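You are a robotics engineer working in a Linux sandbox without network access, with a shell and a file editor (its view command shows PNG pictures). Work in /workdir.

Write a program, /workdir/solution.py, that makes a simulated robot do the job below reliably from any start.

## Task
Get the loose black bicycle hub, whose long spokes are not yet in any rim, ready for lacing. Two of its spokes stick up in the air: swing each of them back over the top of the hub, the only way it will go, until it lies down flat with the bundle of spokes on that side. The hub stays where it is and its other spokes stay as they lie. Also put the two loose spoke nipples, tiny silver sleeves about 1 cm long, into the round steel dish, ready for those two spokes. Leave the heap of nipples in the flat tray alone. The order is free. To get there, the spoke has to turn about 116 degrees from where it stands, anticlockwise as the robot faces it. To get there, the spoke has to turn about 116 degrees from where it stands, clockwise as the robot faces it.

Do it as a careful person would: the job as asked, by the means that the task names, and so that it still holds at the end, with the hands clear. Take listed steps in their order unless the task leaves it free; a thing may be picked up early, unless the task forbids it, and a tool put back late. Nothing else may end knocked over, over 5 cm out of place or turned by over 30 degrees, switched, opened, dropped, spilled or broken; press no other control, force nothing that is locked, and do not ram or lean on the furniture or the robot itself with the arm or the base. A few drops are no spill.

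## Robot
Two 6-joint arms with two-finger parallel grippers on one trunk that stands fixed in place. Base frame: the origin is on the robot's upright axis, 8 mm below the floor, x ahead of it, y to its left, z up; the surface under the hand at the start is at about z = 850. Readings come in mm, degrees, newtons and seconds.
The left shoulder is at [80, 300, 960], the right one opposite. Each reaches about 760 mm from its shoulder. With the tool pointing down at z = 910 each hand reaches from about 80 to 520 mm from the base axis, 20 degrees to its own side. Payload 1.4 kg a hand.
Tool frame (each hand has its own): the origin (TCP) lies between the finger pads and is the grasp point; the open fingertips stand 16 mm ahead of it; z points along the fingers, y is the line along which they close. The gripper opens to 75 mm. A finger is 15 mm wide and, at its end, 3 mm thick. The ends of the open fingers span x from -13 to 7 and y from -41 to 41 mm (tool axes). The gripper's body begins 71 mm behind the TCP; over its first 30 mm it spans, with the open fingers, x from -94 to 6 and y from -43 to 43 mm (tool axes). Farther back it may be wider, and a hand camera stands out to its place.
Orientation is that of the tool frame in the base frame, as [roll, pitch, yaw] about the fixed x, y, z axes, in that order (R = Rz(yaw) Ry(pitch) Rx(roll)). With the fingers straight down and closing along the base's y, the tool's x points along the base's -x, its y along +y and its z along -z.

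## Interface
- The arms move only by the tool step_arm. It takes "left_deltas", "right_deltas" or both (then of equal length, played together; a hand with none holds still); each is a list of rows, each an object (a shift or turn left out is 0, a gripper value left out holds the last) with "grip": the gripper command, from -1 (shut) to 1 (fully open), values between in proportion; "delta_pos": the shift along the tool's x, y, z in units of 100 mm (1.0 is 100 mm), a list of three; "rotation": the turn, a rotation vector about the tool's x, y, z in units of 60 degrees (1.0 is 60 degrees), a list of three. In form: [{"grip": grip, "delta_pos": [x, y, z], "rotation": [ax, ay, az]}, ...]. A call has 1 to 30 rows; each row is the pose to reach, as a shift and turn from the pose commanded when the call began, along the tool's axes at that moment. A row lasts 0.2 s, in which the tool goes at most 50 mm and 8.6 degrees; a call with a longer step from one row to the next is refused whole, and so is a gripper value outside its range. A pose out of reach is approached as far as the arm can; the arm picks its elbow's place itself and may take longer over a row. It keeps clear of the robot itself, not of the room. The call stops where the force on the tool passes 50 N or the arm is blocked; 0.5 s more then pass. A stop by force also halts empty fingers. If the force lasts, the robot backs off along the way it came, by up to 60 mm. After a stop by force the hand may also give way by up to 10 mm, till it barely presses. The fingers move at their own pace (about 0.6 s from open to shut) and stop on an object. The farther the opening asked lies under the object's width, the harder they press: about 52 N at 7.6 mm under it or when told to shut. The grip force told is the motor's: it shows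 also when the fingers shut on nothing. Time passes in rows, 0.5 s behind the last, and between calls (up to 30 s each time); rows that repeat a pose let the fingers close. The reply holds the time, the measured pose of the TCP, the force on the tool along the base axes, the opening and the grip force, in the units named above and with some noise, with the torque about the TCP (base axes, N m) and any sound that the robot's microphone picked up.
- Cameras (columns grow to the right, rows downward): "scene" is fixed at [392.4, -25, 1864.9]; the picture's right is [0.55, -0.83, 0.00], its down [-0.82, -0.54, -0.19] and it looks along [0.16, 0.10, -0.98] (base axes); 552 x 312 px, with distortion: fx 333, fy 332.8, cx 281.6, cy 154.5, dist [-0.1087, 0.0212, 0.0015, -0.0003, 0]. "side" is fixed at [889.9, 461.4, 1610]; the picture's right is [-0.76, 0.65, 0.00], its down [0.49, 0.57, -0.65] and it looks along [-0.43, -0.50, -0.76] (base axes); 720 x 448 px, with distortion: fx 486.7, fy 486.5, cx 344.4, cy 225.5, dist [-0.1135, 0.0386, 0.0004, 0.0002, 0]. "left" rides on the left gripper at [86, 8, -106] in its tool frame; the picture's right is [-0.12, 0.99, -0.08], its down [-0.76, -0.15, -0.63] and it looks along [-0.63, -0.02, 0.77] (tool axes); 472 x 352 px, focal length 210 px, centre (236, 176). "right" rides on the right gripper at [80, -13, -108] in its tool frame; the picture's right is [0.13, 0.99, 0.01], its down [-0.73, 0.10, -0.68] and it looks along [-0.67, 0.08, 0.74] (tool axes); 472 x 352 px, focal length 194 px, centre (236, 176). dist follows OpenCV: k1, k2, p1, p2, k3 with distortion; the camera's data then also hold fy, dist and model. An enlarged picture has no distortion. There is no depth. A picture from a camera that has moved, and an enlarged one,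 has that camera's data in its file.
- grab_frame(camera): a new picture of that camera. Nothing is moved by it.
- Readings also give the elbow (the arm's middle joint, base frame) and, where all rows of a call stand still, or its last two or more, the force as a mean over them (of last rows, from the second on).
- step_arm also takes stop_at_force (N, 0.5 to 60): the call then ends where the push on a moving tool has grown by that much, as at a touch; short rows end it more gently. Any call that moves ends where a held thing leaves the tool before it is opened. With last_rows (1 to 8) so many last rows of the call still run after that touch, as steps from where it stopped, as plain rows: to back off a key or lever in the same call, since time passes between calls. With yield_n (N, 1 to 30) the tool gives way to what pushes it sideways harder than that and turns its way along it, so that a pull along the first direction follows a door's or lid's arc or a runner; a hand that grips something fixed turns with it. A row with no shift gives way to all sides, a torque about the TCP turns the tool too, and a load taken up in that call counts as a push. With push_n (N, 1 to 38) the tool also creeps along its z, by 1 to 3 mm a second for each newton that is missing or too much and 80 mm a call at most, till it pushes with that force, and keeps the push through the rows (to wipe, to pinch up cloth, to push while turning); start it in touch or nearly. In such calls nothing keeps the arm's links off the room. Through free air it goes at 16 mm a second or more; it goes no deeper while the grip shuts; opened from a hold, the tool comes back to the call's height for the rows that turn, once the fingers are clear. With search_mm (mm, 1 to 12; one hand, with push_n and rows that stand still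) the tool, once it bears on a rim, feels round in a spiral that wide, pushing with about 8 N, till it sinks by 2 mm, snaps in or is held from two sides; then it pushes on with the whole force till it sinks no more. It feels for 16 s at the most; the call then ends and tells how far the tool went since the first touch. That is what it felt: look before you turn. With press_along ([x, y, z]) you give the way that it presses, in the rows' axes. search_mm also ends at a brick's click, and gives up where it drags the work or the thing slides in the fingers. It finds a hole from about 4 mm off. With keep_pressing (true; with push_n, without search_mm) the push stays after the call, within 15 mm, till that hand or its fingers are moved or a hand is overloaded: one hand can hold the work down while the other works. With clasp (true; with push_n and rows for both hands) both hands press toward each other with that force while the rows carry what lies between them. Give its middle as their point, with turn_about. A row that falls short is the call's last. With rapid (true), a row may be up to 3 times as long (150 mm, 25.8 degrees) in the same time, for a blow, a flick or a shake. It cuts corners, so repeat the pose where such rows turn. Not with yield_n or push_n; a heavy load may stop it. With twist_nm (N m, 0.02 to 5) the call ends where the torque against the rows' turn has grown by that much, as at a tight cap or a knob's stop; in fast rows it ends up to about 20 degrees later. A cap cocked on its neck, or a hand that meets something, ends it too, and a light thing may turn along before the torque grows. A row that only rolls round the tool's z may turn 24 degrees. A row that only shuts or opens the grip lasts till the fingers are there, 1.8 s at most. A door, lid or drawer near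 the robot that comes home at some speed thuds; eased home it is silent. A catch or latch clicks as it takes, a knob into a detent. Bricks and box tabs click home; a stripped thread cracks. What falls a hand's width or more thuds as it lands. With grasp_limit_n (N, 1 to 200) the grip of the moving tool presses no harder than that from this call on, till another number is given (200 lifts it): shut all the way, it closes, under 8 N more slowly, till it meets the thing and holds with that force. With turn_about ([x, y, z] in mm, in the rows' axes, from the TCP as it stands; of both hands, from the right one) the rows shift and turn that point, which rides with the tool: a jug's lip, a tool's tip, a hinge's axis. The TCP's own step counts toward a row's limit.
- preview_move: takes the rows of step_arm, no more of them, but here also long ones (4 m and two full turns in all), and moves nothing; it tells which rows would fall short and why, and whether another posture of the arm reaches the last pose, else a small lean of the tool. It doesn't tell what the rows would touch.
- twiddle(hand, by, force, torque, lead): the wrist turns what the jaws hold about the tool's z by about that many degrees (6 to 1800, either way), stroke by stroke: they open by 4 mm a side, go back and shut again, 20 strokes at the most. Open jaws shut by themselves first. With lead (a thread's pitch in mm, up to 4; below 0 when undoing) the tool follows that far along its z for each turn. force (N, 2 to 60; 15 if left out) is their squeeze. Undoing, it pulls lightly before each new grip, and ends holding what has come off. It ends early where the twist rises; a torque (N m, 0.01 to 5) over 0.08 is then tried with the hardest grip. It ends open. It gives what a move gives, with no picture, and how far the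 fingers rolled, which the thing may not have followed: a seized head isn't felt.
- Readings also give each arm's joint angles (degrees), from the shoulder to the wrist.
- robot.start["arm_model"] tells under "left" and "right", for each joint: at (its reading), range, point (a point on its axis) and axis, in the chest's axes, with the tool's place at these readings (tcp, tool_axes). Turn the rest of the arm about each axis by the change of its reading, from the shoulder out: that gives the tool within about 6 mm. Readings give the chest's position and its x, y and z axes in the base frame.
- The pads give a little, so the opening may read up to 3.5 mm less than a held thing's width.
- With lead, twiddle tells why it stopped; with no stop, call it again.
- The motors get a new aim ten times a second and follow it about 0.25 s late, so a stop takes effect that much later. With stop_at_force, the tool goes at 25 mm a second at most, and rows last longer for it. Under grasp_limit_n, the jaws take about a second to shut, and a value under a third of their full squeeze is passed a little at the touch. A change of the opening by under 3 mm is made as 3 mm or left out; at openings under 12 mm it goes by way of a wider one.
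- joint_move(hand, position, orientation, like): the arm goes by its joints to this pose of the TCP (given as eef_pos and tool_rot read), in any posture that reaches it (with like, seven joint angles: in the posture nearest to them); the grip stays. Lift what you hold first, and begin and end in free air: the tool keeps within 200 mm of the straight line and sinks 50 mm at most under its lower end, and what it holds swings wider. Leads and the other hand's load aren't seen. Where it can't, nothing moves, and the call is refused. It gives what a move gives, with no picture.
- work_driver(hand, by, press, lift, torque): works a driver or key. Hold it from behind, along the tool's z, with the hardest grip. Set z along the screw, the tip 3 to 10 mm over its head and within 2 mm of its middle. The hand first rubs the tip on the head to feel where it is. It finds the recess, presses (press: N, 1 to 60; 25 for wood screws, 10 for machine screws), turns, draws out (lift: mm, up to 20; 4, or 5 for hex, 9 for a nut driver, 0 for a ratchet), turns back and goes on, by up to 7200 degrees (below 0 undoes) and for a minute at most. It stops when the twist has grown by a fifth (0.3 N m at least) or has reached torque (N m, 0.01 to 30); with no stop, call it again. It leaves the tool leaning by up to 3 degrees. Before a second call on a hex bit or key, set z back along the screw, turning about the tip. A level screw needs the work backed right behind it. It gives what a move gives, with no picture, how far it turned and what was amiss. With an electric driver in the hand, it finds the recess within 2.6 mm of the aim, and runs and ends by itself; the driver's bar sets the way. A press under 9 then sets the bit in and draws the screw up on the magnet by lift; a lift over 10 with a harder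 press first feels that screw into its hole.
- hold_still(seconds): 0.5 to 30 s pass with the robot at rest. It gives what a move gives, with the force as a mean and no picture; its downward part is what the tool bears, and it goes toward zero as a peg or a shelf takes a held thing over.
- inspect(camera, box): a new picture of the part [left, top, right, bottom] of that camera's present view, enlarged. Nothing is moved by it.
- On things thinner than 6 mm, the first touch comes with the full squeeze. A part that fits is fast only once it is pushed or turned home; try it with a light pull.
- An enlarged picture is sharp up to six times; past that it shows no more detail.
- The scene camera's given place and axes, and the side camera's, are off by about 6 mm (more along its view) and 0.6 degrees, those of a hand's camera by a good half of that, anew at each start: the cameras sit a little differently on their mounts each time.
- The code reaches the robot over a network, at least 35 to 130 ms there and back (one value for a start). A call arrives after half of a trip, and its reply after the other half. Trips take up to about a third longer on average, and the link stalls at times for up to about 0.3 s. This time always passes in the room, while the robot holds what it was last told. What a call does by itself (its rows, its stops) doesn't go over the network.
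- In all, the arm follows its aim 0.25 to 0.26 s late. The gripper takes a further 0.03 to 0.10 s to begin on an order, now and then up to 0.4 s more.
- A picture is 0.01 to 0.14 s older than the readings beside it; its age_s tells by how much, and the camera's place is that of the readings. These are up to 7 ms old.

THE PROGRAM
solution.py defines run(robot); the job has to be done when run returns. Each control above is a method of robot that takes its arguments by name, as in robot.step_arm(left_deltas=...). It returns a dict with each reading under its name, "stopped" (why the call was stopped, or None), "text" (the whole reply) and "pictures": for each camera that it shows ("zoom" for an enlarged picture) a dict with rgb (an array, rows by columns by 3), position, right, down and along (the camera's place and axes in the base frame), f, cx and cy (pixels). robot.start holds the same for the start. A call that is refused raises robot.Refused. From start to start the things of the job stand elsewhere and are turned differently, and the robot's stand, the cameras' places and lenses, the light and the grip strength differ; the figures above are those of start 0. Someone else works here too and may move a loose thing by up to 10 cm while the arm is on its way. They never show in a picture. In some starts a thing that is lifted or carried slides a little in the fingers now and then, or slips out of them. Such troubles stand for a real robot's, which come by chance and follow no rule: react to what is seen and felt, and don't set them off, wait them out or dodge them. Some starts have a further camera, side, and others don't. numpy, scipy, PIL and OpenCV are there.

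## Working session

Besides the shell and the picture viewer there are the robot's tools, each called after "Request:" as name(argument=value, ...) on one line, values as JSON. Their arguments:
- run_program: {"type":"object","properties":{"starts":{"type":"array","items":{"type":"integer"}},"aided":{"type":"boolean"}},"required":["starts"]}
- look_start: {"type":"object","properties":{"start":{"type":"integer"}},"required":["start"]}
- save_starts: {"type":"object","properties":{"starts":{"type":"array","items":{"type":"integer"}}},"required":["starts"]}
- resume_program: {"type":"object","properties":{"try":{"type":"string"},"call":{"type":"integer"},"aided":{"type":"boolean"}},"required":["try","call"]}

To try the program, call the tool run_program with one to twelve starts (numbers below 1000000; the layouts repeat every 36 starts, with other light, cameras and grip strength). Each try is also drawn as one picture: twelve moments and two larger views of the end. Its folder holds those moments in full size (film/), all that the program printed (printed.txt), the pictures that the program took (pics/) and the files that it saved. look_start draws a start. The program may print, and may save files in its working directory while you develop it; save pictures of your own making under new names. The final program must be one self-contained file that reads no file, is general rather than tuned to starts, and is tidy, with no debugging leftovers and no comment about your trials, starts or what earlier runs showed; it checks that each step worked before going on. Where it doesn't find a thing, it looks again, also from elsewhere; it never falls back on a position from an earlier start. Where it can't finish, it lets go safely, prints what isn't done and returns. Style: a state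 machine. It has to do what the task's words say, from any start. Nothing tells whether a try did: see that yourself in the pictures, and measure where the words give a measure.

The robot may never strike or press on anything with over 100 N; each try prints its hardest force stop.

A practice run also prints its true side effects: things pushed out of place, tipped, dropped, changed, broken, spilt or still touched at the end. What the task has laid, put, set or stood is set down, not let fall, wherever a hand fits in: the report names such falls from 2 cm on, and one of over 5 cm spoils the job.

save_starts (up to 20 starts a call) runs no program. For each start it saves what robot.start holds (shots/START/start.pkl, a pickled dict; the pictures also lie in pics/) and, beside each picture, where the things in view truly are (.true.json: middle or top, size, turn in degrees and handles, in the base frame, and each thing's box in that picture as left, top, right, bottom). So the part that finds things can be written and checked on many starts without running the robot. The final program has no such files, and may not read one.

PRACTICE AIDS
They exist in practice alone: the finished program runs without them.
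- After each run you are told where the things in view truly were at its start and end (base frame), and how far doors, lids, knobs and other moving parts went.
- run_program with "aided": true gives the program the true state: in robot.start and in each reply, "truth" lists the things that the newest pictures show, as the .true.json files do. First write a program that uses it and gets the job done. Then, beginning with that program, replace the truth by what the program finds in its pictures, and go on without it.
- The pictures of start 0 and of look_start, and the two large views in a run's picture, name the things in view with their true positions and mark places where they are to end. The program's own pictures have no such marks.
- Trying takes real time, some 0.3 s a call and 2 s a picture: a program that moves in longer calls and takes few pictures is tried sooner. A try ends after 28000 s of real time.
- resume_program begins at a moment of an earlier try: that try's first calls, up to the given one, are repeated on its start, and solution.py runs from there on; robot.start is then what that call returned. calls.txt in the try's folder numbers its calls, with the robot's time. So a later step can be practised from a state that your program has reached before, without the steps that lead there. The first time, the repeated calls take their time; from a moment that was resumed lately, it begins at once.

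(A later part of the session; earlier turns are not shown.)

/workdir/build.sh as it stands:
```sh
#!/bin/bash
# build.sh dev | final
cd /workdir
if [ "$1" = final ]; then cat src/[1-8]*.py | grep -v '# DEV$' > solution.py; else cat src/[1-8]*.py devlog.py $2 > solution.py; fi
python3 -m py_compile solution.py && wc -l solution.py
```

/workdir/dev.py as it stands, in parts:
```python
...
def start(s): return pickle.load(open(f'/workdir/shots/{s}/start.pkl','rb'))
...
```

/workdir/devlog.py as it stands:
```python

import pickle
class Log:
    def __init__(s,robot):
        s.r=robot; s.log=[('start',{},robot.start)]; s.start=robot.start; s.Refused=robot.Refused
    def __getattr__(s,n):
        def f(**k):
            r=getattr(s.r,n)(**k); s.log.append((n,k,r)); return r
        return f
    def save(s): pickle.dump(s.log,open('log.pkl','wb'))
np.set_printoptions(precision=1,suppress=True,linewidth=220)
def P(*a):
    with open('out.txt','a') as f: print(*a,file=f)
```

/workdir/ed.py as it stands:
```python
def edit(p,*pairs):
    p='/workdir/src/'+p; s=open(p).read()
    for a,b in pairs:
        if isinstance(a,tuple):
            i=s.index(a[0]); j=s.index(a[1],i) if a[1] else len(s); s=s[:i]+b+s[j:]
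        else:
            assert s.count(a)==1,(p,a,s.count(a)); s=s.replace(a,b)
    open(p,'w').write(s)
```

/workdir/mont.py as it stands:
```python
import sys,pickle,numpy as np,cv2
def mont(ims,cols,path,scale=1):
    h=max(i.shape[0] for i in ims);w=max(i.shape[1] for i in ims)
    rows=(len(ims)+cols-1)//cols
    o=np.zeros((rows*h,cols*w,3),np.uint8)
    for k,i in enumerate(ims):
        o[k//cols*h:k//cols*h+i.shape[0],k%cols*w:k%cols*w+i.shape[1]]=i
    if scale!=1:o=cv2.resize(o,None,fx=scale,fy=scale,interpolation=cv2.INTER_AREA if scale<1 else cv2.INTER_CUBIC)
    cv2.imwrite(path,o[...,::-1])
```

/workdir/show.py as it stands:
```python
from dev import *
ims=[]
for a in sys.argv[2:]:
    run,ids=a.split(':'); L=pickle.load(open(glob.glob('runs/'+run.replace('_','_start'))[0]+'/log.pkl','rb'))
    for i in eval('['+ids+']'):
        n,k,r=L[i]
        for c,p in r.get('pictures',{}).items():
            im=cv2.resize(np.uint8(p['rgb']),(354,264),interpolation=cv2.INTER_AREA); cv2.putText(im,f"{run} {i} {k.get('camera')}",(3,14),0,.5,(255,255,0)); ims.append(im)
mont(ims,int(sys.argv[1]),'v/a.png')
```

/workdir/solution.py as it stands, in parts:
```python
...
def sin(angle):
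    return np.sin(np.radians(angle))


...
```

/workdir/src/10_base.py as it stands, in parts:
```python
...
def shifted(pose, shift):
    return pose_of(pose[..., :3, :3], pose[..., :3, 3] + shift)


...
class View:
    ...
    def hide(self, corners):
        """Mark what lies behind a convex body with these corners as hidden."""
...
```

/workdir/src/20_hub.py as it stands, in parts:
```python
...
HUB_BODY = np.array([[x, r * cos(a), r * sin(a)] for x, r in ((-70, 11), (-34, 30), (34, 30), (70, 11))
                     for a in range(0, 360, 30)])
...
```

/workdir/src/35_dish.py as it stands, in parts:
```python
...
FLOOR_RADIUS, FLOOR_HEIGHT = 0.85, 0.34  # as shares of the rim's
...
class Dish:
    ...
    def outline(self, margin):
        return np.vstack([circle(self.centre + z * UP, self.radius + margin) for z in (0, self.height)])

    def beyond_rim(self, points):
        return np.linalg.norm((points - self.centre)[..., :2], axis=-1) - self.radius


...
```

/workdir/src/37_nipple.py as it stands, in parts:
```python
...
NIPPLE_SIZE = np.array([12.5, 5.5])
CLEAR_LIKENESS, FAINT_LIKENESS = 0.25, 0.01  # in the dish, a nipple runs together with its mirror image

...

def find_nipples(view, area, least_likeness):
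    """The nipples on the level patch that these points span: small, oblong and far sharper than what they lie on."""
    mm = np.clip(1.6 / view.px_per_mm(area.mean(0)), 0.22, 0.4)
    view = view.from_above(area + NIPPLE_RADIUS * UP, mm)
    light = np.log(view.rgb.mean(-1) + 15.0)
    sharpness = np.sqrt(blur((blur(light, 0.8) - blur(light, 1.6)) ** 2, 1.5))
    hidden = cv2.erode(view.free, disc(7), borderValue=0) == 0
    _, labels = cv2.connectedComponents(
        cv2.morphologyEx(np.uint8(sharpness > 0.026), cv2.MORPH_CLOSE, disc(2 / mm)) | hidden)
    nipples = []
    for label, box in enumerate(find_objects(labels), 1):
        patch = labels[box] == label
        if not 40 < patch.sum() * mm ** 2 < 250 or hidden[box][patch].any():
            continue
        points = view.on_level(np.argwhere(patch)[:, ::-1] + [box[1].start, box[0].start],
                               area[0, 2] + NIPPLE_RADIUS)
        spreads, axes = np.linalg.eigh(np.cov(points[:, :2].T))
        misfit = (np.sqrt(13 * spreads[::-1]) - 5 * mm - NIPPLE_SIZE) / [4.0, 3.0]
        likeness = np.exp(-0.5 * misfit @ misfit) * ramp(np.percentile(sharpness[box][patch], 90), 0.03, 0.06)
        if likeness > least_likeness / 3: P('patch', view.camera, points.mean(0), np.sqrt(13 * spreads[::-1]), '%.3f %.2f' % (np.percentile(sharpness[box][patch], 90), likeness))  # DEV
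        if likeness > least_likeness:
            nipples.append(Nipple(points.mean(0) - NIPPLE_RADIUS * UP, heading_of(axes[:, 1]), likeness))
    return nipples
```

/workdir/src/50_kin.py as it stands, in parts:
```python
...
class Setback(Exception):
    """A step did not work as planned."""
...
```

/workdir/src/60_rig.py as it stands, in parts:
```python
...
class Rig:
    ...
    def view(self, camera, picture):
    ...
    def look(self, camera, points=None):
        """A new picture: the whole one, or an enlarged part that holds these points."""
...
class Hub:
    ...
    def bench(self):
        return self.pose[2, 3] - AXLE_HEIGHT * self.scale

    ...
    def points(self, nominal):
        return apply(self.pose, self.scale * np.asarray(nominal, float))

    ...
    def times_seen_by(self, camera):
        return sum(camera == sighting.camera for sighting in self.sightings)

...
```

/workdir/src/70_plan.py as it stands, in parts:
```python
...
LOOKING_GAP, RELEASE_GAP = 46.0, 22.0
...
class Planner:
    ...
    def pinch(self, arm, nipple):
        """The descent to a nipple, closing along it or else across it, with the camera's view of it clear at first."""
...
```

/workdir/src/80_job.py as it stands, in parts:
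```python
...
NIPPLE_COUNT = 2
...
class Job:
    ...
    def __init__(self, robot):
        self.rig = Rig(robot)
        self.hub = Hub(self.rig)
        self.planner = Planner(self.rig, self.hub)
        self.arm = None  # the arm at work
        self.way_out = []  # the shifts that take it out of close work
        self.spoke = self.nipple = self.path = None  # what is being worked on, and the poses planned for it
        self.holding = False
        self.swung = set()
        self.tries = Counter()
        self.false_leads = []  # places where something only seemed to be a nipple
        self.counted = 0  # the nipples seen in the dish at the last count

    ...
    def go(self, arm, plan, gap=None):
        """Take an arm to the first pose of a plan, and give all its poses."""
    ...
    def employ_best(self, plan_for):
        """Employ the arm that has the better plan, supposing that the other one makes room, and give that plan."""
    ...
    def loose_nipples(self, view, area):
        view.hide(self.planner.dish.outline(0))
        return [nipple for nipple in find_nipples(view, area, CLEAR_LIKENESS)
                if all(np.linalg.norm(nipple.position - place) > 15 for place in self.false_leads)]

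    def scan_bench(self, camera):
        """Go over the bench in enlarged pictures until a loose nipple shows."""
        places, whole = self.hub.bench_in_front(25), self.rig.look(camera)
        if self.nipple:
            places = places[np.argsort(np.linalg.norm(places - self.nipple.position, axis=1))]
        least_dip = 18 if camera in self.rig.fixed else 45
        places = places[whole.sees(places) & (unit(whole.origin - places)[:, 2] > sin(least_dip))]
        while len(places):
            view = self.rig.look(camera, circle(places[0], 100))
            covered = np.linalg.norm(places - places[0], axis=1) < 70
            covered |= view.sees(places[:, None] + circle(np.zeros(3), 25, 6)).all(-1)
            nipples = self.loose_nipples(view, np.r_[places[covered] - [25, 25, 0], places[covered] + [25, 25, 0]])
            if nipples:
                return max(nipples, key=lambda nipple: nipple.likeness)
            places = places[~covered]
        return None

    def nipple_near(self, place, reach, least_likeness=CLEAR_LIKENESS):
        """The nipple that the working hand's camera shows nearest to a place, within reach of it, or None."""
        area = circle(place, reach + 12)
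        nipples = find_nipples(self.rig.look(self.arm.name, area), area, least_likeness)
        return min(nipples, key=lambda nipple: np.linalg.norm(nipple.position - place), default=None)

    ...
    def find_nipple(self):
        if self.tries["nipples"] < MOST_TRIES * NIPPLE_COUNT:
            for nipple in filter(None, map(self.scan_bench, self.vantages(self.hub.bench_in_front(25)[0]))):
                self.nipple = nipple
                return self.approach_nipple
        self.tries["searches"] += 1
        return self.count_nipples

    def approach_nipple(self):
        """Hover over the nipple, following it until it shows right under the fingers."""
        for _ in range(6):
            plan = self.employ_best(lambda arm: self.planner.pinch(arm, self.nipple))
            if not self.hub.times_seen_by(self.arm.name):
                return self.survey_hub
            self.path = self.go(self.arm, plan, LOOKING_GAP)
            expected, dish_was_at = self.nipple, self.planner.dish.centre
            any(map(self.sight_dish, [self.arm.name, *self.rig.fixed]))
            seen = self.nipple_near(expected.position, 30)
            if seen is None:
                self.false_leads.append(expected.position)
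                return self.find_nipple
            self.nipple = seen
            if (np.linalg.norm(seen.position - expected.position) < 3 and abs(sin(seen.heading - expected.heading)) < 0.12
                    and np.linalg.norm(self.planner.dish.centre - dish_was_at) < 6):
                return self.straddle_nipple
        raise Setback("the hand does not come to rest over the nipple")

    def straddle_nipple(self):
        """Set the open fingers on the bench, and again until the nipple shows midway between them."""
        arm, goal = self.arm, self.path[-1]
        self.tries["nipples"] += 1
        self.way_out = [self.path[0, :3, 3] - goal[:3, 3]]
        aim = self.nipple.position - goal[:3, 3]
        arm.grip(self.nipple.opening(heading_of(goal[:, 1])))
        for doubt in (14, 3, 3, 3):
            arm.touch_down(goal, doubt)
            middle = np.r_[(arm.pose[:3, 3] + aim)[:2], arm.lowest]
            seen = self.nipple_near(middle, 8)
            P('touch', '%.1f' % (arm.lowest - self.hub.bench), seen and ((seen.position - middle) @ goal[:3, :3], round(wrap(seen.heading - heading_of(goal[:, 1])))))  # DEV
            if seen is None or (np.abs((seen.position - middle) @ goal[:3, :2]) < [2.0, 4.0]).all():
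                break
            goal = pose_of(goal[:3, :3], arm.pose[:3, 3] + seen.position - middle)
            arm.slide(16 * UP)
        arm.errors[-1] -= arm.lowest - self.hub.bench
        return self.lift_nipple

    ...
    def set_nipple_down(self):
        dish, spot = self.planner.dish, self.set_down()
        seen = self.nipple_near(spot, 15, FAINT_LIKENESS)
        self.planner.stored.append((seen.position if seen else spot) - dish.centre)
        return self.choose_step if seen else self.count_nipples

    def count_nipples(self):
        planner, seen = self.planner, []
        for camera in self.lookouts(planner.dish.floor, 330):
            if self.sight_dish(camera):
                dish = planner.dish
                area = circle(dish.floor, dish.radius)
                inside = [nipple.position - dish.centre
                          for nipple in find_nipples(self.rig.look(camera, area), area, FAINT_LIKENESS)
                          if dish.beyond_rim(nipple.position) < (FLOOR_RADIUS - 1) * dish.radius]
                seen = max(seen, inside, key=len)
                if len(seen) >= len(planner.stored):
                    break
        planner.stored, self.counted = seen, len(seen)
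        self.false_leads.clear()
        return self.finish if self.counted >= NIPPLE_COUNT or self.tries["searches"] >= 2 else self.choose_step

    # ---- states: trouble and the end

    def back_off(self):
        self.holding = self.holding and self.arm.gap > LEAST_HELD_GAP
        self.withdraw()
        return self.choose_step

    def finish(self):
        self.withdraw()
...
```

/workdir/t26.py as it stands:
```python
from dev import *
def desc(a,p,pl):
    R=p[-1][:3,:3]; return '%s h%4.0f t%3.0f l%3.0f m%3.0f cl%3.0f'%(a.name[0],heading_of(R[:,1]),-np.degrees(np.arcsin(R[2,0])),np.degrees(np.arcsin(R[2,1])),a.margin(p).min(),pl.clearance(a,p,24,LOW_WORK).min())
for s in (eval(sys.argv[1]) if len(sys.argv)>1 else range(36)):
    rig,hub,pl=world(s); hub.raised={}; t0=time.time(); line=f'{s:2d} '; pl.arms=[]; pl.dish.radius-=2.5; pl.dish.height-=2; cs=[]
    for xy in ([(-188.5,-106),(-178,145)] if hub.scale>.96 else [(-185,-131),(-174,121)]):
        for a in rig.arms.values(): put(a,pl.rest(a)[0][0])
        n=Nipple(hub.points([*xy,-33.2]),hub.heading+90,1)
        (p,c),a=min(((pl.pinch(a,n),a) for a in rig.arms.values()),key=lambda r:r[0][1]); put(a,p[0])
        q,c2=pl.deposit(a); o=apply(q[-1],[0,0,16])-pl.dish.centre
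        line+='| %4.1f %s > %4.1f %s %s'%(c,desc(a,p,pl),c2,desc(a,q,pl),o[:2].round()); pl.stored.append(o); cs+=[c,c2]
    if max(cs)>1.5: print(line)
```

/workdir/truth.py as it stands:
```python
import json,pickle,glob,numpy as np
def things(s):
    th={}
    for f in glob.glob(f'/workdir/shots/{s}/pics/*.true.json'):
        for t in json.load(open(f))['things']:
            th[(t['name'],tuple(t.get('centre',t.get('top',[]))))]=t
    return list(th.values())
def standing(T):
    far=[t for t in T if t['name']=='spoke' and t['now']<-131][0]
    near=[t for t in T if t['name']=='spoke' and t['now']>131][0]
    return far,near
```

```bash
cd /workdir && cat > e.py <<'EOF'
from ed import edit
edit('37_nipple.py',('''CLEAR_LIKENESS, FAINT_LIKENESS = 0.25, 0.01  # in the dish, a nipple runs together with its mirror image''',
'''SEARCH_LIKENESS = (0.3, 0.08, 0.08)  # how like a nipple a thing has to look, in one search after another
DISH_LIKENESS = 0.01  # in the dish, a nipple runs together with its mirror image'''))
edit('80_job.py',
('''        self.false_leads = []  # places where something only seemed to be a nipple
''','''        self.dead_ends = []  # places where something seemed to be a nipple, but led to nothing
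        self.searches = 0  # how often the whole bench was searched in vain
'''),
('''        view.hide(self.planner.dish.outline(0))
        return [nipple for nipple in find_nipples(view, area, CLEAR_LIKENESS)
                if all(np.linalg.norm(nipple.position - place) > 15 for place in self.false_leads)]''',
'''        view.hide(self.planner.dish.outline(0))
        view.hide(self.hub.points(1.4 * HUB_BODY))
        return [nipple for nipple in find_nipples(view, area, SEARCH_LIKENESS[self.searches])
                if all(np.linalg.norm(nipple.position - place) > 15 for place in self.dead_ends)]'''),
('least_likeness=CLEAR_LIKENESS):','least_likeness):'),
('''        self.tries["searches"] += 1
''','''        self.searches += 1
'''),
(('''        for _ in range(6):
            plan = self.employ_best(lambda arm: self.planner.pinch''','''    def straddle_nipple'''),
'''        self.dead_ends.append(self.nipple.position)
        for slack in (1, 1, 1.5, 2, 3):
            plan = self.employ_best(lambda arm: self.planner.pinch(arm, self.nipple))
            if not self.hub.times_seen_by(self.arm.name):
                self.dead_ends.pop()
                return self.survey_hub
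            path = self.go(self.arm, plan, LOOKING_GAP)
            expected, dish_was_at = self.nipple, self.planner.dish.centre
            any(map(self.sight_dish, [self.arm.name, *self.rig.fixed]))
            seen = self.nipple_near(expected.position, 30, SEARCH_LIKENESS[-1])
            if seen is None:
                return self.find_nipple
            self.nipple, self.path = seen, shifted(path, seen.position - expected.position)
            if max(np.linalg.norm(seen.position - expected.position) / 4,
                   np.sqrt(8 * abs(sin(seen.heading - expected.heading))),
                   np.linalg.norm(self.planner.dish.centre - dish_was_at) / 6) < slack:
                self.dead_ends.pop()
                return self.straddle_nipple
        raise Setback("the hand does not come to rest over the nipple")

'''),
('self.nipple_near(middle, 8)','self.nipple_near(middle, 8, SEARCH_LIKENESS[-1])'),
('self.nipple_near(spot, 15, FAINT_LIKENESS)','self.nipple_near(spot, 15, DISH_LIKENESS)'),
(('''                inside = [nipple.position''','''    # ---- states: trouble'''),
'''                inside = [nipple.position - dish.centre
                          for nipple in find_nipples(self.rig.look(camera, area), area, DISH_LIKENESS)
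                          if dish.beyond_rim(nipple.position) < (FLOOR_RADIUS - 1) * dish.radius]
                seen = max(seen, inside, key=len)
                if len(seen) >= expected:
                    break
        planner.stored = seen[:expected]
        self.counted, self.dead_ends = len(planner.stored), []
        return self.finish if self.counted == NIPPLE_COUNT or self.searches == len(SEARCH_LIKENESS) else self.choose_step

'''),
('''        planner, seen = self.planner, []
''','''        """Look into the dish for the nipples that were put there, or for all of them if none shows on the bench."""
        planner, seen = self.planner, []
        expected = NIPPLE_COUNT if self.searches else len(planner.stored)
'''),
('''                return max(nipples, key=lambda nipple: nipple.likeness)''','''                return nipples[0]'''))
edit('37_nipple.py',('''    return nipples
''','''    return sorted(nipples, key=lambda nipple: -nipple.likeness)
'''),('''"""The nipples on the level patch that these points span: small, oblong and far sharper than what they lie on."""''',
'''"""The nipples on the level patch that these points span, the likeliest first.

    They are small, oblong and far sharper than what they lie on.
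    """'''))
EOF
python3 e.py && ./build.sh dev && cat runs/010_*/out.txt | grep '^  step' | awk '{print $NF}' | sort -n | tail -3; python3 t26.py '[0,3,9,14,17,27,29,34]'
```

```text
1619 solution.py
10.4
11.8
14.9
 0 | 15.0 r h   3 t-19 l  2 m 13 cl 12 > 18.8 r h  72 t 22 l  4 m 14 cl 20 [  4. -27.]|  3.6 l h  87 t 15 l -0 m 14 cl 32 >  2.1 l h  84 t 11 l -1 m 14 cl 24 [10. 22.]
 3 |  2.2 r h  94 t 11 l  0 m 14 cl 28 >  2.6 r h  99 t 12 l  1 m 14 cl 25 [  7. -23.]|  3.6 l h  94 t 10 l -2 m 13 cl 14 >  2.7 l h  87 t 12 l -1 m 14 cl 24 [ 7. 23.]
 9 |  0.0 r h  86 t  0 l -0 m 40 cl 22 >  0.0 r h  87 t  0 l -0 m 29 cl 15 [ -0. -20.]|  5.2 l h 174 t -5 l  0 m 15 cl 21 >  0.4 l h 159 t  2 l  0 m 15 cl 16 [ 5. 18.]
14 |  7.9 r h  -1 t-12 l -0 m 14 cl 16 >  0.5 r h  13 t  1 l  0 m 15 cl 16 [  5. -20.]|  0.1 l h  84 t  2 l -0 m 15 cl 17 >  0.9 l h  87 t  7 l -1 m 15 cl 18 [ 5. 21.]
17 |  0.0 l h 132 t  0 l -0 m 43 cl 22 >  0.6 l h 151 t -1 l -0 m 28 cl 16 [20. -8.]| 13.2 l h 125 t -9 l  2 m 39 cl  8 >  1.6 l h 123 t -3 l  2 m 28 cl 14 [-6. 20.]
27 |  8.3 r h   2 t-10 l -0 m 14 cl 22 >  0.6 r h  19 t  1 l  0 m 15 cl 16 [  6. -21.]|  0.1 l h  86 t  0 l  0 m 33 cl 17 >  0.0 l h  85 t  0 l  0 m 27 cl 15 [ 7. 20.]
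29 |  0.0 r h  85 t  0 l  0 m 21 cl 25 >  1.2 r h  86 t  7 l  2 m 14 cl 20 [  5. -24.]| 37.5 l h  97 t -8 l -5 m  5 cl 13 >  0.6 l h 104 t  2 l  0 m 25 cl 16 [27.  1.]
34 |  9.2 r h-175 t 16 l  1 m 26 cl 12 >  1.4 r h-177 t  8 l -1 m 14 cl 31 [  4. -24.]|  0.0 l h  94 t  0 l  0 m 24 cl 18 >  0.0 l h  94 t  0 l  0 m 20 cl 16 [ 3. 23.]
```

Request:
save_starts(starts=[40,41,42,43,44,45,46,47,48,49,50,51,52,53,54,55,56,57,58,59])

```text
shots/40: start.pkl, pics/000_scene.true.json, pics/000_right.true.json, pics/000_left.true.json, pics/000_side.true.json
shots/41: start.pkl, pics/000_scene.true.json, pics/000_right.true.json, pics/000_left.true.json, pics/000_side.true.json
shots/42: start.pkl, pics/000_scene.true.json, pics/000_right.true.json, pics/000_left.true.json, pics/000_side.true.json
shots/43: start.pkl, pics/000_scene.true.json, pics/000_right.true.json, pics/000_left.true.json, pics/000_side.true.json
shots/44: start.pkl, pics/000_scene.true.json, pics/000_right.true.json, pics/000_left.true.json, pics/000_side.true.json
shots/45: start.pkl, pics/000_scene.true.json, pics/000_right.true.json, pics/000_left.true.json, pics/000_side.true.json
shots/46: start.pkl, pics/000_scene.true.json, pics/000_right.true.json, pics/000_left.true.json, pics/000_side.true.json
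shots/47: start.pkl, pics/000_scene.true.json, pics/000_right.true.json, pics/000_left.true.json, pics/000_side.true.json
shots/48: start.pkl, pics/000_scene.true.json, pics/000_right.true.json, pics/000_left.true.json, pics/000_side.true.json
shots/49: start.pkl, pics/000_scene.true.json, pics/000_right.true.json, pics/000_left.true.json, pics/000_side.true.json
shots/50: start.pkl, pics/000_scene.true.json, pics/000_right.true.json, pics/000_left.true.json, pics/000_side.true.json
shots/51: start.pkl, pics/000_scene.true.json, pics/000_right.true.json, pics/000_left.true.json, pics/000_side.true.json
shots/52: start.pkl, pics/000_scene.true.json, pics/000_right.true.json, pics/000_left.true.json, pics/000_side.true.json
shots/53: start.pkl, pics/000_scene.true.json, pics/000_right.true.json, pics/000_left.true.json, pics/000_side.true.json
shots/54: start.pkl, pics/000_scene.true.json, pics/000_right.true.json, pics/000_left.true.json, pics/000_side.true.json
shots/55: start.pkl, pics/000_scene.true.json, pics/000_right.true.json, pics/000_left.true.json, pics/000_side.true.json
shots/56: start.pkl, pics/000_scene.true.json, pics/000_right.true.json, pics/000_left.true.json, pics/000_side.true.json
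shots/57: start.pkl, pics/000_scene.true.json, pics/000_right.true.json, pics/000_left.true.json, pics/000_side.true.json
shots/58: start.pkl, pics/000_scene.true.json, pics/000_right.true.json, pics/000_left.true.json, pics/000_side.true.json
shots/59: start.pkl, pics/000_scene.true.json, pics/000_right.true.json, pics/000_left.true.json, pics/000_side.true.json
```

```bash
cd /workdir; python3 - <<'EOF'
from dev import *
for s in range(40,60):
    f=lambda s:[(t['name'][6:9],np.round(t['centre']).astype(int).tolist(),np.round(t['size']).astype(int).tolist()) for t in things(s) if ('nipple' in t['name'] or 'dish' in t['name']) and abs(t['centre'][1])<450][:2]
    if s%3==0 or f(s)!=f(s-36): print(s,'side' in start(s)['pictures'],f(s),'\n  ','side' in start(s-36)['pictures'],f(s-36))
print([s for s in range(60) if 'side' not in start(s)['pictures']])
EOF
```

```text
40 True [('nip', [446, -61, 734], [6, 6, 11]), ('par', [339, 72, 751], [139, 136, 38])] 
   True [('par', [339, 72, 751], [139, 136, 38])]
41 True [('nip', [459, -57, 843], [6, 6, 13]), ('par', [379, 153, 864], [154, 150, 47])] 
   True [('par', [379, 153, 864], [154, 150, 47])]
42 True [('par', [357, 145, 772], [138, 135, 42])] 
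   True [('par', [357, 145, 772], [138, 135, 42]), ('nip', [464, 163, 753], [6, 6, 11])]
45 True [('nip', [384, -115, 739], [6, 6, 11]), ('par', [385, 15, 755], [140, 136, 38])] 
   True [('par', [385, 14, 755], [140, 136, 38]), ('nip', [408, 114, 739], [6, 6, 11])]
48 True [('nip', [430, -60, 761], [6, 6, 12]), ('par', [350, 62, 780], [142, 138, 43])] 
   True [('par', [350, 62, 780], [142, 138, 43])]
49 True [('nip', [466, -38, 749], [6, 6, 11]), ('par', [389, 83, 768], [146, 143, 43])] 
   True [('par', [389, 83, 768], [146, 143, 43]), ('nip', [473, 189, 749], [6, 6, 11])]
50 True [('par', [447, -42, 754], [145, 142, 40])] 
   True [('nip', [459, -135, 736], [6, 6, 11]), ('par', [447, -42, 754], [145, 142, 40])]
51 True [('nip', [464, -135, 853], [6, 6, 13]), ('par', [474, -22, 872], [152, 148, 43])] 
   True [('nip', [464, -135, 853], [6, 6, 13]), ('par', [474, -22, 872], [152, 148, 43])]
53 True [('par', [230, 229, 768], [151, 148, 42])] 
   True [('par', [230, 229, 768], [151, 148, 42]), ('nip', [232, 364, 750], [6, 6, 12])]
54 True [('nip', [458, -26, 733], [6, 6, 11]), ('par', [433, 86, 751], [145, 141, 41])] 
   True [('par', [433, 86, 751], [145, 141, 41])]
56 True [('nip', [433, -159, 743], [6, 6, 11]), ('par', [409, -54, 759], [137, 133, 37])] 
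   True [('par', [409, -54, 759], [137, 133, 37])]
57 True [('nip', [401, -94, 754], [6, 6, 12]), ('par', [389, 29, 774], [138, 134, 44])] 
   True [('nip', [401, -94, 754], [6, 6, 12]), ('par', [389, 29, 774], [138, 134, 44])]
59 True [('nip', [512, -131, 837], [6, 6, 13]), ('par', [450, -29, 858], [160, 156, 46])] 
   True [('par', [450, -29, 858], [160, 156, 46]), ('nip', [493, 124, 837], [6, 6, 13])]
[]
```

```bash
cd /workdir && cat > noside.py <<'EOF'

_init = Log.__init__
def _noside(s, robot):
    _init(s, robot); s.start = dict(robot.start); s.start['pictures'] = {k: v for k, v in robot.start['pictures'].items() if k != 'side'}
Log.__init__ = _noside
EOF
./build.sh dev noside.py
```

```text
1624 solution.py
```

Request:
run_program(starts=[65,53,31,9], aided=true)

```text
start 65: the program ran to its end; ended at 648 s after 1067 calls; force stops 0; side effects: none; picture: runs/013_start65/film.png
truly, at the start (base frame, mm): spoke middle [614.0, -99.0, 992.0], turned to -131.8 degrees (shut -132.0, open 132.0); spoke middle [571.0, -14.0, 985.0], turned to 131.8 degrees (shut -132.0, open 132.0); spoke nipple middle [391.0, -160.0, 836.0], turned -95.0 degrees; steel parts dish middle [320.0, 107.0, 855.0], turned 177.0 degrees; spoke nipple middle [422.0, 94.0, 836.0], turned -95.0 degrees; spoke middle [507.0, -212.0, 860.0], turned to -60.9 degrees (shut -132.0, open 132.0); spoke middle [517.0, -225.0, 853.0], turned to -17.8 degrees (shut -132.0, open 132.0); spoke middle [497.0, -192.0, 863.0], turned to -102.4 degrees (shut -132.0, open 132.0); spoke middle [528.0, -226.0, 847.0], turned to 26.2 degrees (shut -132.0, open 132.0); spoke middle [542.0, -215.0, 842.0], turned to 68.7 degrees (shut -132.0, open 132.0); spoke middle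 [551.0, -223.0, 844.0], turned to 47.8 degrees (shut -132.0, open 132.0); spoke middle [558.0, -228.0, 859.0], turned to -38.3 degrees (shut -132.0, open 132.0); spoke middle [563.0, -214.0, 865.0], turned to -80.5 degrees (shut -132.0, open 132.0); spoke middle [599.0, -228.0, 861.0], turned to -49.0 degrees (shut -132.0, open 132.0); spoke middle [601.0, -235.0, 853.0], turned to -5.9 degrees (shut -132.0, open 132.0); spoke middle [597.0, -213.0, 865.0], turned to -90.7 degrees (shut -132.0, open 132.0)
truly, at the end (base frame, mm): spoke middle [635.0, 95.0, 850.0], turned to -15.8 degrees (shut -132.0, open 132.0); spoke middle [552.0, -231.0, 852.0], turned to 4.9 degrees (shut -132.0, open 132.0); spoke nipple middle [332.0, 85.0, 850.0], turned -92.0 degrees; steel parts dish middle [320.0, 107.0, 855.0], turned 177.0 degrees; spoke nipple middle [422.0, 94.0, 836.0], turned -95.0 degrees; spoke middle [507.0, -212.0, 861.0], turned to -61.0 degrees (shut -132.0, open 132.0); spoke middle [517.0, -225.0, 854.0], turned to -17.8 degrees (shut -132.0, open 132.0); spoke middle [498.0, -192.0, 864.0], turned to -102.5 degrees (shut -132.0, open 132.0); reflector bag middle [542.0, -589.0, 867.0], turned -95.0 degrees; spoke middle [528.0, -226.0, 847.0], turned to 26.1 degrees (shut -132.0, open 132.0); spoke middle [558.0, -227.0, 860.0], turned to -38.4 degrees (shut -132.0, open 132.0); spoke middle [542.0, -215.0, 842.0], turned to 68.6 degrees (shut -132.0, open 132.0); spoke middle [551.0, -223.0, 845.0], turned to 47.7 degrees (shut -132.0, open 132.0); spoke middle [563.0, -214.0, 865.0], turned to -80.6 degrees (shut -132.0, open 132.0); spoke middle [599.0, -228.0, 861.0], turned to -49.1 degrees (shut -132.0, open 132.0); spoke middle [601.0, -235.0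, 854.0], turned to -6.0 degrees (shut -132.0, open 132.0)
truly, parts that move: spoke turns from -132 (shut) to 132 (open) degrees: -131.8 at the start, -131.8 to -131.8 on the way, -131.8 at the end; spoke turns from -132 (shut) to 132 (open) degrees: 131.8 at the start, 4.8 to 131.8 on the way, 4.9 at the end; spoke turns from -132 (shut) to 132 (open) degrees: -60.9 at the start, -60.9 to -60.9 on the way, -60.9 at the end; spoke turns from -132 (shut) to 132 (open) degrees: -17.8 at the start, -17.8 to -17.8 on the way, -17.8 at the end; spoke turns from -132 (shut) to 132 (open) degrees: -102.4 at the start, -102.4 to -102.4 on the way, -102.4 at the end; spoke turns from -132 (shut) to 132 (open) degrees: 26.2 at the start, 26.1 to 26.2 on the way, 26.1 at the end; spoke turns from -132 (shut) to 132 (open) degrees: 68.7 at the start, 68.7 to 68.7 on the way, 68.7 at the end; spoke turns from -132 (shut) to 132 (open) degrees: 47.8 at the start, 47.8 to 47.8 on the way, 47.8 at the end
Setback: the left hand has no safe pose there.
Setback: the left hand has no safe pose there.
Setback: neither hand can get there safely.
Not done: only 1 of the 2 nipples were seen in the dish.

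start 53: the program ran to its end; ended at 263 s after 184 calls; force stops 0; side effects: none; picture: runs/013_start53/film.png
truly, at the start (base frame, mm): spoke middle [459.0, 383.0, 891.0], turned to -131.8 degrees (shut -132.0, open 132.0); spoke middle [377.0, 409.0, 884.0], turned to 131.8 degrees (shut -132.0, open 132.0); steel parts dish middle [230.0, 229.0, 768.0], turned -120.0 degrees; spoke middle [274.0, 424.0, 772.0], turned to 61.4 degrees (shut -132.0, open 132.0); spoke middle [324.0, 478.0, 775.0], turned to 80.3 degrees (shut -132.0, open 132.0); spoke middle [275.0, 445.0, 765.0], turned to 17.8 degrees (shut -132.0, open 132.0); spoke middle [314.0, 486.0, 771.0], turned to 38.1 degrees (shut -132.0, open 132.0); spoke middle [344.0, 501.0, 775.0], turned to 69.9 degrees (shut -132.0, open 132.0); spoked rear hub middle [425.0, 389.0, 778.0], turned -48.0 degrees; spoke middle [288.0, 461.0, 758.0], turned to -25.9 degrees (shut -132.0, open 132.0); spoke middle [310.0, 487.0, 763.0], turned to -5.2 degrees (shut -132.0, open 132.0); spoke middle [307.0, 467.0, 755.0], turned to -68.9 degrees (shut -132.0, open 132.0); spoke middle [320.0, 468.0, 755.0], turned to -89.2 degrees (shut -132.0, open 132.0); spoke middle [312.0, 480.0, 757.0], turned to -48.1 degrees (shut -132.0, open 132.0); spoke middle [340.0, 511.0, 769.0], turned to 27.3 degrees (shut -132.0, open 132.0); spoke middle [350.0, 510.0, 756.0], turned to -58.6 degrees (shut -132.0, open 132.0)
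truly, at the end (base frame, mm): spoke middle [348.0, 520.0, 762.0], turned to -15.8 degrees (shut -132.0, open 132.0); spoke middle [510.0, 264.0, 764.0], turned to 4.9 degrees (shut -132.0, open 132.0); spoke nipple middle [254.0, 225.0, 764.0], turned -20.0 degrees; steel parts dish middle [231.0, 233.0, 768.0], turned -121.0 degrees; spoke nipple middle [225.0, 262.0, 764.0], turned -136.0 degrees; spoke middle [274.0, 424.0, 772.0], turned to 61.7 degrees (shut -132.0, open 132.0); spoke middle [324.0, 478.0, 776.0], turned to 80.5 degrees (shut -132.0, open 132.0); spoke middle [275.0, 445.0, 766.0], turned to 18.0 degrees (shut -132.0, open 132.0); spoke middle [314.0, 486.0, 771.0], turned to 38.3 degrees (shut -132.0, open 132.0); spoke middle [288.0, 461.0, 758.0], turned to -25.6 degrees (shut -132.0, open 132.0); spoke middle [344.0, 501.0, 775.0], turned to 70.1 degrees (shut -132.0, open 132.0); spoke middle [310.0, 487.0, 764.0], turned to -5.0 degrees (shut -132.0, open 132.0); spoke middle [307.0, 467.0, 756.0], turned to -68.7 degrees (shut -132.0, open 132.0); spoke middle [320.0, 468.0, 755.0], turned to -89.0 degrees (shut -132.0, open 132.0); spoke middle [312.0, 480.0, 757.0], turned to -47.8 degrees (shut -132.0, open 132.0); spoke middle [340.0, 511.0, 769.0], turned to 27.5 degrees (shut -132.0, open 132.0)
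truly, parts that move: spoke turns from -132 (shut) to 132 (open) degrees: -131.8 at the start, -131.8 to -131.8 on the way, -131.8 at the end; spoke turns from -132 (shut) to 132 (open) degrees: 131.8 at the start, 4.8 to 131.8 on the way, 4.9 at the end; spoke turns from -132 (shut) to 132 (open) degrees: 61.4 at the start, 61.4 to 61.4 on the way, 61.4 at the end; spoke turns from -132 (shut) to 132 (open) degrees: 80.3 at the start, 80.3 to 80.5 on the way, 80.5 at the end; spoke turns from -132 (shut) to 132 (open) degrees: 17.8 at the start, 17.8 to 17.8 on the way, 17.8 at the end; spoke turns from -132 (shut) to 132 (open) degrees: 38.1 at the start, 38.1 to 38.1 on the way, 38.1 at the end; spoke turns from -132 (shut) to 132 (open) degrees: 69.9 at the start, 69.9 to 69.9 on the way, 69.9 at the end; spoke turns from -132 (shut) to 132 (open) degrees: -25.9 at the start, -25.9 to -25.9 on the way, -25.9 at the end
Both spokes lie flat and both nipples are in the dish.

start 31: the program ran to its end; ended at 304 s after 184 calls; force stops 0; side effects: none; picture: runs/013_start31/film.png
truly, at the start (base frame, mm): spoke middle [750.0, -6.0, 992.0], turned to -131.8 degrees (shut -132.0, open 132.0); spoke middle [704.0, 78.0, 985.0], turned to 131.8 degrees (shut -132.0, open 132.0); spoke nipple middle [529.0, -76.0, 836.0], turned -92.0 degrees; steel parts dish middle [437.0, 51.0, 857.0], turned 74.0 degrees; spoke nipple middle [550.0, 181.0, 836.0], turned -92.0 degrees; spoke middle [634.0, 171.0, 860.0], turned to 61.4 degrees (shut -132.0, open 132.0); spoke middle [651.0, 187.0, 853.0], turned to 17.8 degrees (shut -132.0, open 132.0); spoke middle [673.0, 189.0, 845.0], turned to -25.9 degrees (shut -132.0, open 132.0);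 spoke middle [648.0, -123.0, 860.0], turned to -60.9 degrees (shut -132.0, open 132.0); spoke middle [658.0, -136.0, 853.0], turned to -17.8 degrees (shut -132.0, open 132.0); spoke middle [637.0, -103.0, 863.0], turned to -102.4 degrees (shut -132.0, open 132.0); spoke middle [669.0, -136.0, 846.0], turned to 26.2 degrees (shut -132.0, open 132.0); spoke middle [693.0, 178.0, 842.0], turned to -68.9 degrees (shut -132.0, open 132.0); spoke middle [710.0, 193.0, 851.0], turned to -5.2 degrees (shut -132.0, open 132.0); spoke middle [707.0, 185.0, 844.0], turned to -48.1 degrees (shut -132.0, open 132.0); spoke middle [713.0, 189.0, 859.0], turned to 38.1 degrees (shut -132.0, open 132.0)
truly, at the end (base frame, mm): spoke middle [770.0, 189.0, 849.0], turned to -15.8 degrees (shut -132.0, open 132.0); spoke middle [704.0, -140.0, 851.0], turned to 4.8 degrees (shut -132.0, open 132.0); spoke nipple middle [514.0, 28.0, 852.0], turned -74.0 degrees; steel parts dish middle [510.0, 51.0, 857.0], turned 75.0 degrees; spoke nipple middle [508.0, 80.0, 852.0], turned -94.0 degrees; front axle nut middle [374.0, -758.0, 838.0], turned -124.0 degrees; rear axle nut middle [442.0, -738.0, 838.0], turned -151.0 degrees; spoke key middle [548.0, -694.0, 838.0], turned -82.0 degrees; reflector bag middle [698.0, -500.0, 866.0], turned -92.0 degrees; spoke middle [634.0, 171.0, 860.0], turned to 61.7 degrees (shut -132.0, open 132.0); spoke middle [651.0, 186.0, 853.0], turned to 18.0 degrees (shut -132.0, open 132.0)
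truly, parts that move: spoke turns from -132 (shut) to 132 (open) degrees: -131.8 at the start, -131.8 to -131.8 on the way, -131.8 at the end; spoke turns from -132 (shut) to 132 (open) degrees: 131.8 at the start, 131.8 to 131.8 on the way, 131.8 at the end; spoke turns from -132 (shut) to 132 (open) degrees: 61.4 at the start, 61.4 to 61.4 on the way, 61.4 at the end; spoke turns from -132 (shut) to 132 (open) degrees: 17.8 at the start, 17.8 to 17.8 on the way, 17.8 at the end; spoke turns from -132 (shut) to 132 (open) degrees: -25.9 at the start, -25.9 to -25.9 on the way, -25.9 at the end; spoke turns from -132 (shut) to 132 (open) degrees: -60.9 at the start, -60.9 to -60.9 on the way, -60.9 at the end; spoke turns from -132 (shut) to 132 (open) degrees: -17.8 at the start, -17.8 to -17.8 on the way, -17.8 at the end; spoke turns from -132 (shut) to 132 (open) degrees: -102.4 at the start, -102.4 to -102.4 on the way, -102.4 at the end
Both spokes lie flat and both nipples are in the dish.

start 9: the program ran to its end; ended at 264 s after 216 calls; force stops 0; side effects: none; picture: runs/013_start9/film.png
truly, at the start (base frame, mm): spoke middle [580.0, -35.0, 878.0], turned to -131.8 degrees (shut -132.0, open 132.0); spoke middle [541.0, 41.0, 872.0], turned to 131.8 degrees (shut -132.0, open 132.0); steel parts dish middle [385.0, 14.0, 755.0], turned -15.0 degrees; spoke nipple middle [408.0, 114.0, 739.0], turned -94.0 degrees; spoke middle [480.0, 125.0, 760.0], turned to 61.4 degrees (shut -132.0, open 132.0); spoke middle [496.0, 139.0, 754.0], turned to 17.8 degrees (shut -132.0, open 132.0); spoke middle [516.0, 141.0, 747.0], turned to -25.9 degrees (shut -132.0, open 132.0); spoke middle [477.0, -119.0, 763.0], turned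 to -102.4 degrees (shut -132.0, open 132.0); spoke middle [487.0, -137.0, 760.0], turned to -60.9 degrees (shut -132.0, open 132.0); spoke middle [553.0, 127.0, 764.0], turned to 80.3 degrees (shut -132.0, open 132.0); spoke middle [533.0, 131.0, 744.0], turned to -68.9 degrees (shut -132.0, open 132.0); spoke middle [552.0, 140.0, 759.0], turned to 38.1 degrees (shut -132.0, open 132.0); spoke middle [549.0, 143.0, 752.0], turned to -5.2 degrees (shut -132.0, open 132.0); spoke middle [543.0, 123.0, 743.0], turned to -89.2 degrees (shut -132.0, open 132.0); spoke middle [546.0, 137.0, 746.0], turned to -48.1 degrees (shut -132.0, open 132.0); spoke middle [495.0, -148.0, 754.0], turned to -17.7 degrees (shut -132.0, open 132.0)
truly, at the end (base frame, mm): spoke middle [594.0, 140.0, 751.0], turned to -15.8 degrees (shut -132.0, open 132.0); spoke middle [530.0, -153.0, 753.0], turned to 4.9 degrees (shut -132.0, open 132.0); spoke nipple middle [379.0, -8.0, 751.0], turned -89.0 degrees; steel parts dish middle [384.0, 15.0, 755.0], turned -15.0 degrees; spoke nipple middle [393.0, 34.0, 751.0], turned -109.0 degrees; rear axle nut middle [274.0, -580.0, 741.0], turned -117.0 degrees; reflector bag middle [525.0, -496.0, 766.0], turned -94.0 degrees; spoke key middle [388.0, -666.0, 741.0], turned -84.0 degrees; front axle nut middle [297.0, -685.0, 741.0], turned -113.0 degrees; spoke middle [495.0, -148.0, 754.0], turned to -17.8 degrees (shut -132.0, open 132.0); spoke middle [487.0, -137.0, 761.0], turned to -61.0 degrees (shut -132.0, open 132.0); spoke middle [477.0, -119.0, 763.0], turned to -102.5 degrees (shut -132.0, open 132.0); spoke middle [505.0, -149.0, 747.0], turned to 25.6 degrees (shut -132.0, open 132.0); spoke middle [480.0, 125.0, 761.0],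 turned to 61.7 degrees (shut -132.0, open 132.0); spoke middle [496.0, 139.0, 754.0], turned to 18.0 degrees (shut -132.0, open 132.0); spoke middle [532.0, -150.0, 760.0], turned to -38.4 degrees (shut -132.0, open 132.0)
truly, parts that move: spoke turns from -132 (shut) to 132 (open) degrees: -131.8 at the start, -131.8 to -131.8 on the way, -131.8 at the end; spoke turns from -132 (shut) to 132 (open) degrees: 131.8 at the start, 131.8 to 131.8 on the way, 131.8 at the end; spoke turns from -132 (shut) to 132 (open) degrees: 61.4 at the start, 61.4 to 61.4 on the way, 61.4 at the end; spoke turns from -132 (shut) to 132 (open) degrees: 17.8 at the start, 17.8 to 18 on the way, 18 at the end; spoke turns from -132 (shut) to 132 (open) degrees: -25.9 at the start, -25.9 to -25.9 on the way, -25.9 at the end; spoke turns from -132 (shut) to 132 (open) degrees: -102.4 at the start, -102.4 to -102.4 on the way, -102.4 at the end; spoke turns from -132 (shut) to 132 (open) degrees: -60.9 at the start, -60.9 to -60.9 on the way, -60.9 at the end; spoke turns from -132 (shut) to 132 (open) degrees: 80.3 at the start, 80.3 to 80.3 on the way, 80.3 at the end
Both spokes lie flat and both nipples are in the dish.
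```

```bash
cd /workdir && cat > lg.sh <<'EOF'
#!/bin/bash
# lg.sh RUN START [pattern to start from]
grep -v '^  step\|^track\|^shift\|^hub\|STATE choose\|None$' runs/$1_start$2/out.txt | sed 's/array//; s/  */ /g' | cut -c1-100 | awk "/${3:-STATE find_nipple}/{f=1} f"
EOF
chmod +x lg.sh; ./lg.sh 013 31 'STATE find_dish' | grep '^dish\|STATE' | head -34; echo; ./lg.sh 013 53 | tail -32
```

```text
STATE find_dish 34 call 17
dish scene ('0.47', ([440.7, 55.2, 827.8]), 86, 44)
STATE cage_spoke 44 call 22
STATE swing_spoke 62 call 30
STATE survey_hub 73 call 34
STATE survey_hub 96 call 43
STATE cage_spoke 115 call 52
dish scene ('0.42', ([442.2, 54.4, 829.5]), 86, 44)
STATE swing_spoke 130 call 58
STATE survey_hub 139 call 62
STATE find_nipple 158 call 71
STATE approach_nipple 158 call 79
dish right ('0.24', ([459.5, 56.9, 829.5]), 86, 44)
dish right ('0.34', ([515.9, 55.3, 829.5]), 82, 46)
dish right ('0.31', ([518.3, 55.5, 829.5]), 82, 46)
STATE straddle_nipple 186 call 92
STATE lift_nipple 210 call 112
STATE carry_nipple 215 call 115
dish right ('0.47', ([514. , 52.4, 829.5]), 82, 46)
STATE set_nipple_down 217 call 117
STATE find_nipple 229 call 128
STATE approach_nipple 229 call 135
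dish left ('0.33', ([508.9, 50.5, 829.5]), 81, 46)
dish left ('0.37', ([508.9, 52.6, 829.5]), 81, 46)
STATE straddle_nipple 252 call 144
STATE lift_nipple 273 call 163
STATE carry_nipple 278 call 166
dish left ('0.56', ([509.6, 51.9, 829.5]), 81, 46)
STATE set_nipple_down 280 call 168
STATE count_nipples 294 call 180
dish left ('0.66', ([513. , 53.6, 829.5]), 81, 46)
STATE finish 298 call 183

patch scene [308.8 -44.6 746.8] [7.2 7. ] 0.083 0.19
patch scene [231.9 367.9 746.8] [14.4 6.1] 0.105 0.90
STATE approach_nipple 184 call 133
go left 26.1 [232.2 370.8 817.6] h34 [-6.8 -8.4]
dish left ('0.21', ([222.8, 233.1, 744. ]), 74, 40)
patch left [230.2 363.2 746.8] [9.6 5.9] 0.096 0.47
go left 25.0 [231.5 364.8 817.7] h26 [-2.5 -8.4]
dish left ('0.27', ([221.4, 232.8, 744. ]), 74, 40)
patch left [229.9 363.1 746.8] [9.7 5.8] 0.103 0.47
STATE straddle_nipple 202 call 140
patch left [229.8 365.5 745.7] [14.3 5.6] 0.100 0.94
touch -1.0 (([ 2.1, 0.3, -0.1]), 100)
patch left [229.6 365.8 746.2] [14.8 5.6] 0.101 0.91
touch -0.5 (([ 0.8, -2. , 0.3]), 100)
STATE lift_nipple 229 call 162
gap 5.0 13.2
gap 5.0 12.6
STATE carry_nipple 234 call 165
go left 2.7 [223.7 256.8 817.5] h46 [ 9. -1.3]
gap 5.0 12.8
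dish left ('0.22', ([224.5, 229.1, 744. ]), 73, 40)
STATE set_nipple_down 238 call 167
floor 0.7
gap 5.0 12.3
patch left [221.5 262.6 761. ] [14.4 6.1] 0.100 0.97
STATE count_nipples 254 call 180
go left 3.9 [246.4 222. 945.6] h68 [ 9.4 -0.1]
dish left ('0.34', ([227.1, 231.7, 744. ]), 74, 40)
patch left [220.6 262.5 760.3] [14.7 6.6] 0.112 0.95
patch left [251.7 223.5 760.3] [9. 6.6] 0.103 0.38
STATE finish 256 call 183
go left 20.1 [304.3 413.7 970.9] h115 [-13. 0.]
```

```bash
cd /workdir && python3 show.py 4 013_53:135,136,138,139,166,181,182 013_31:82,83,85,86,87,88
```

```text
(no output)
```

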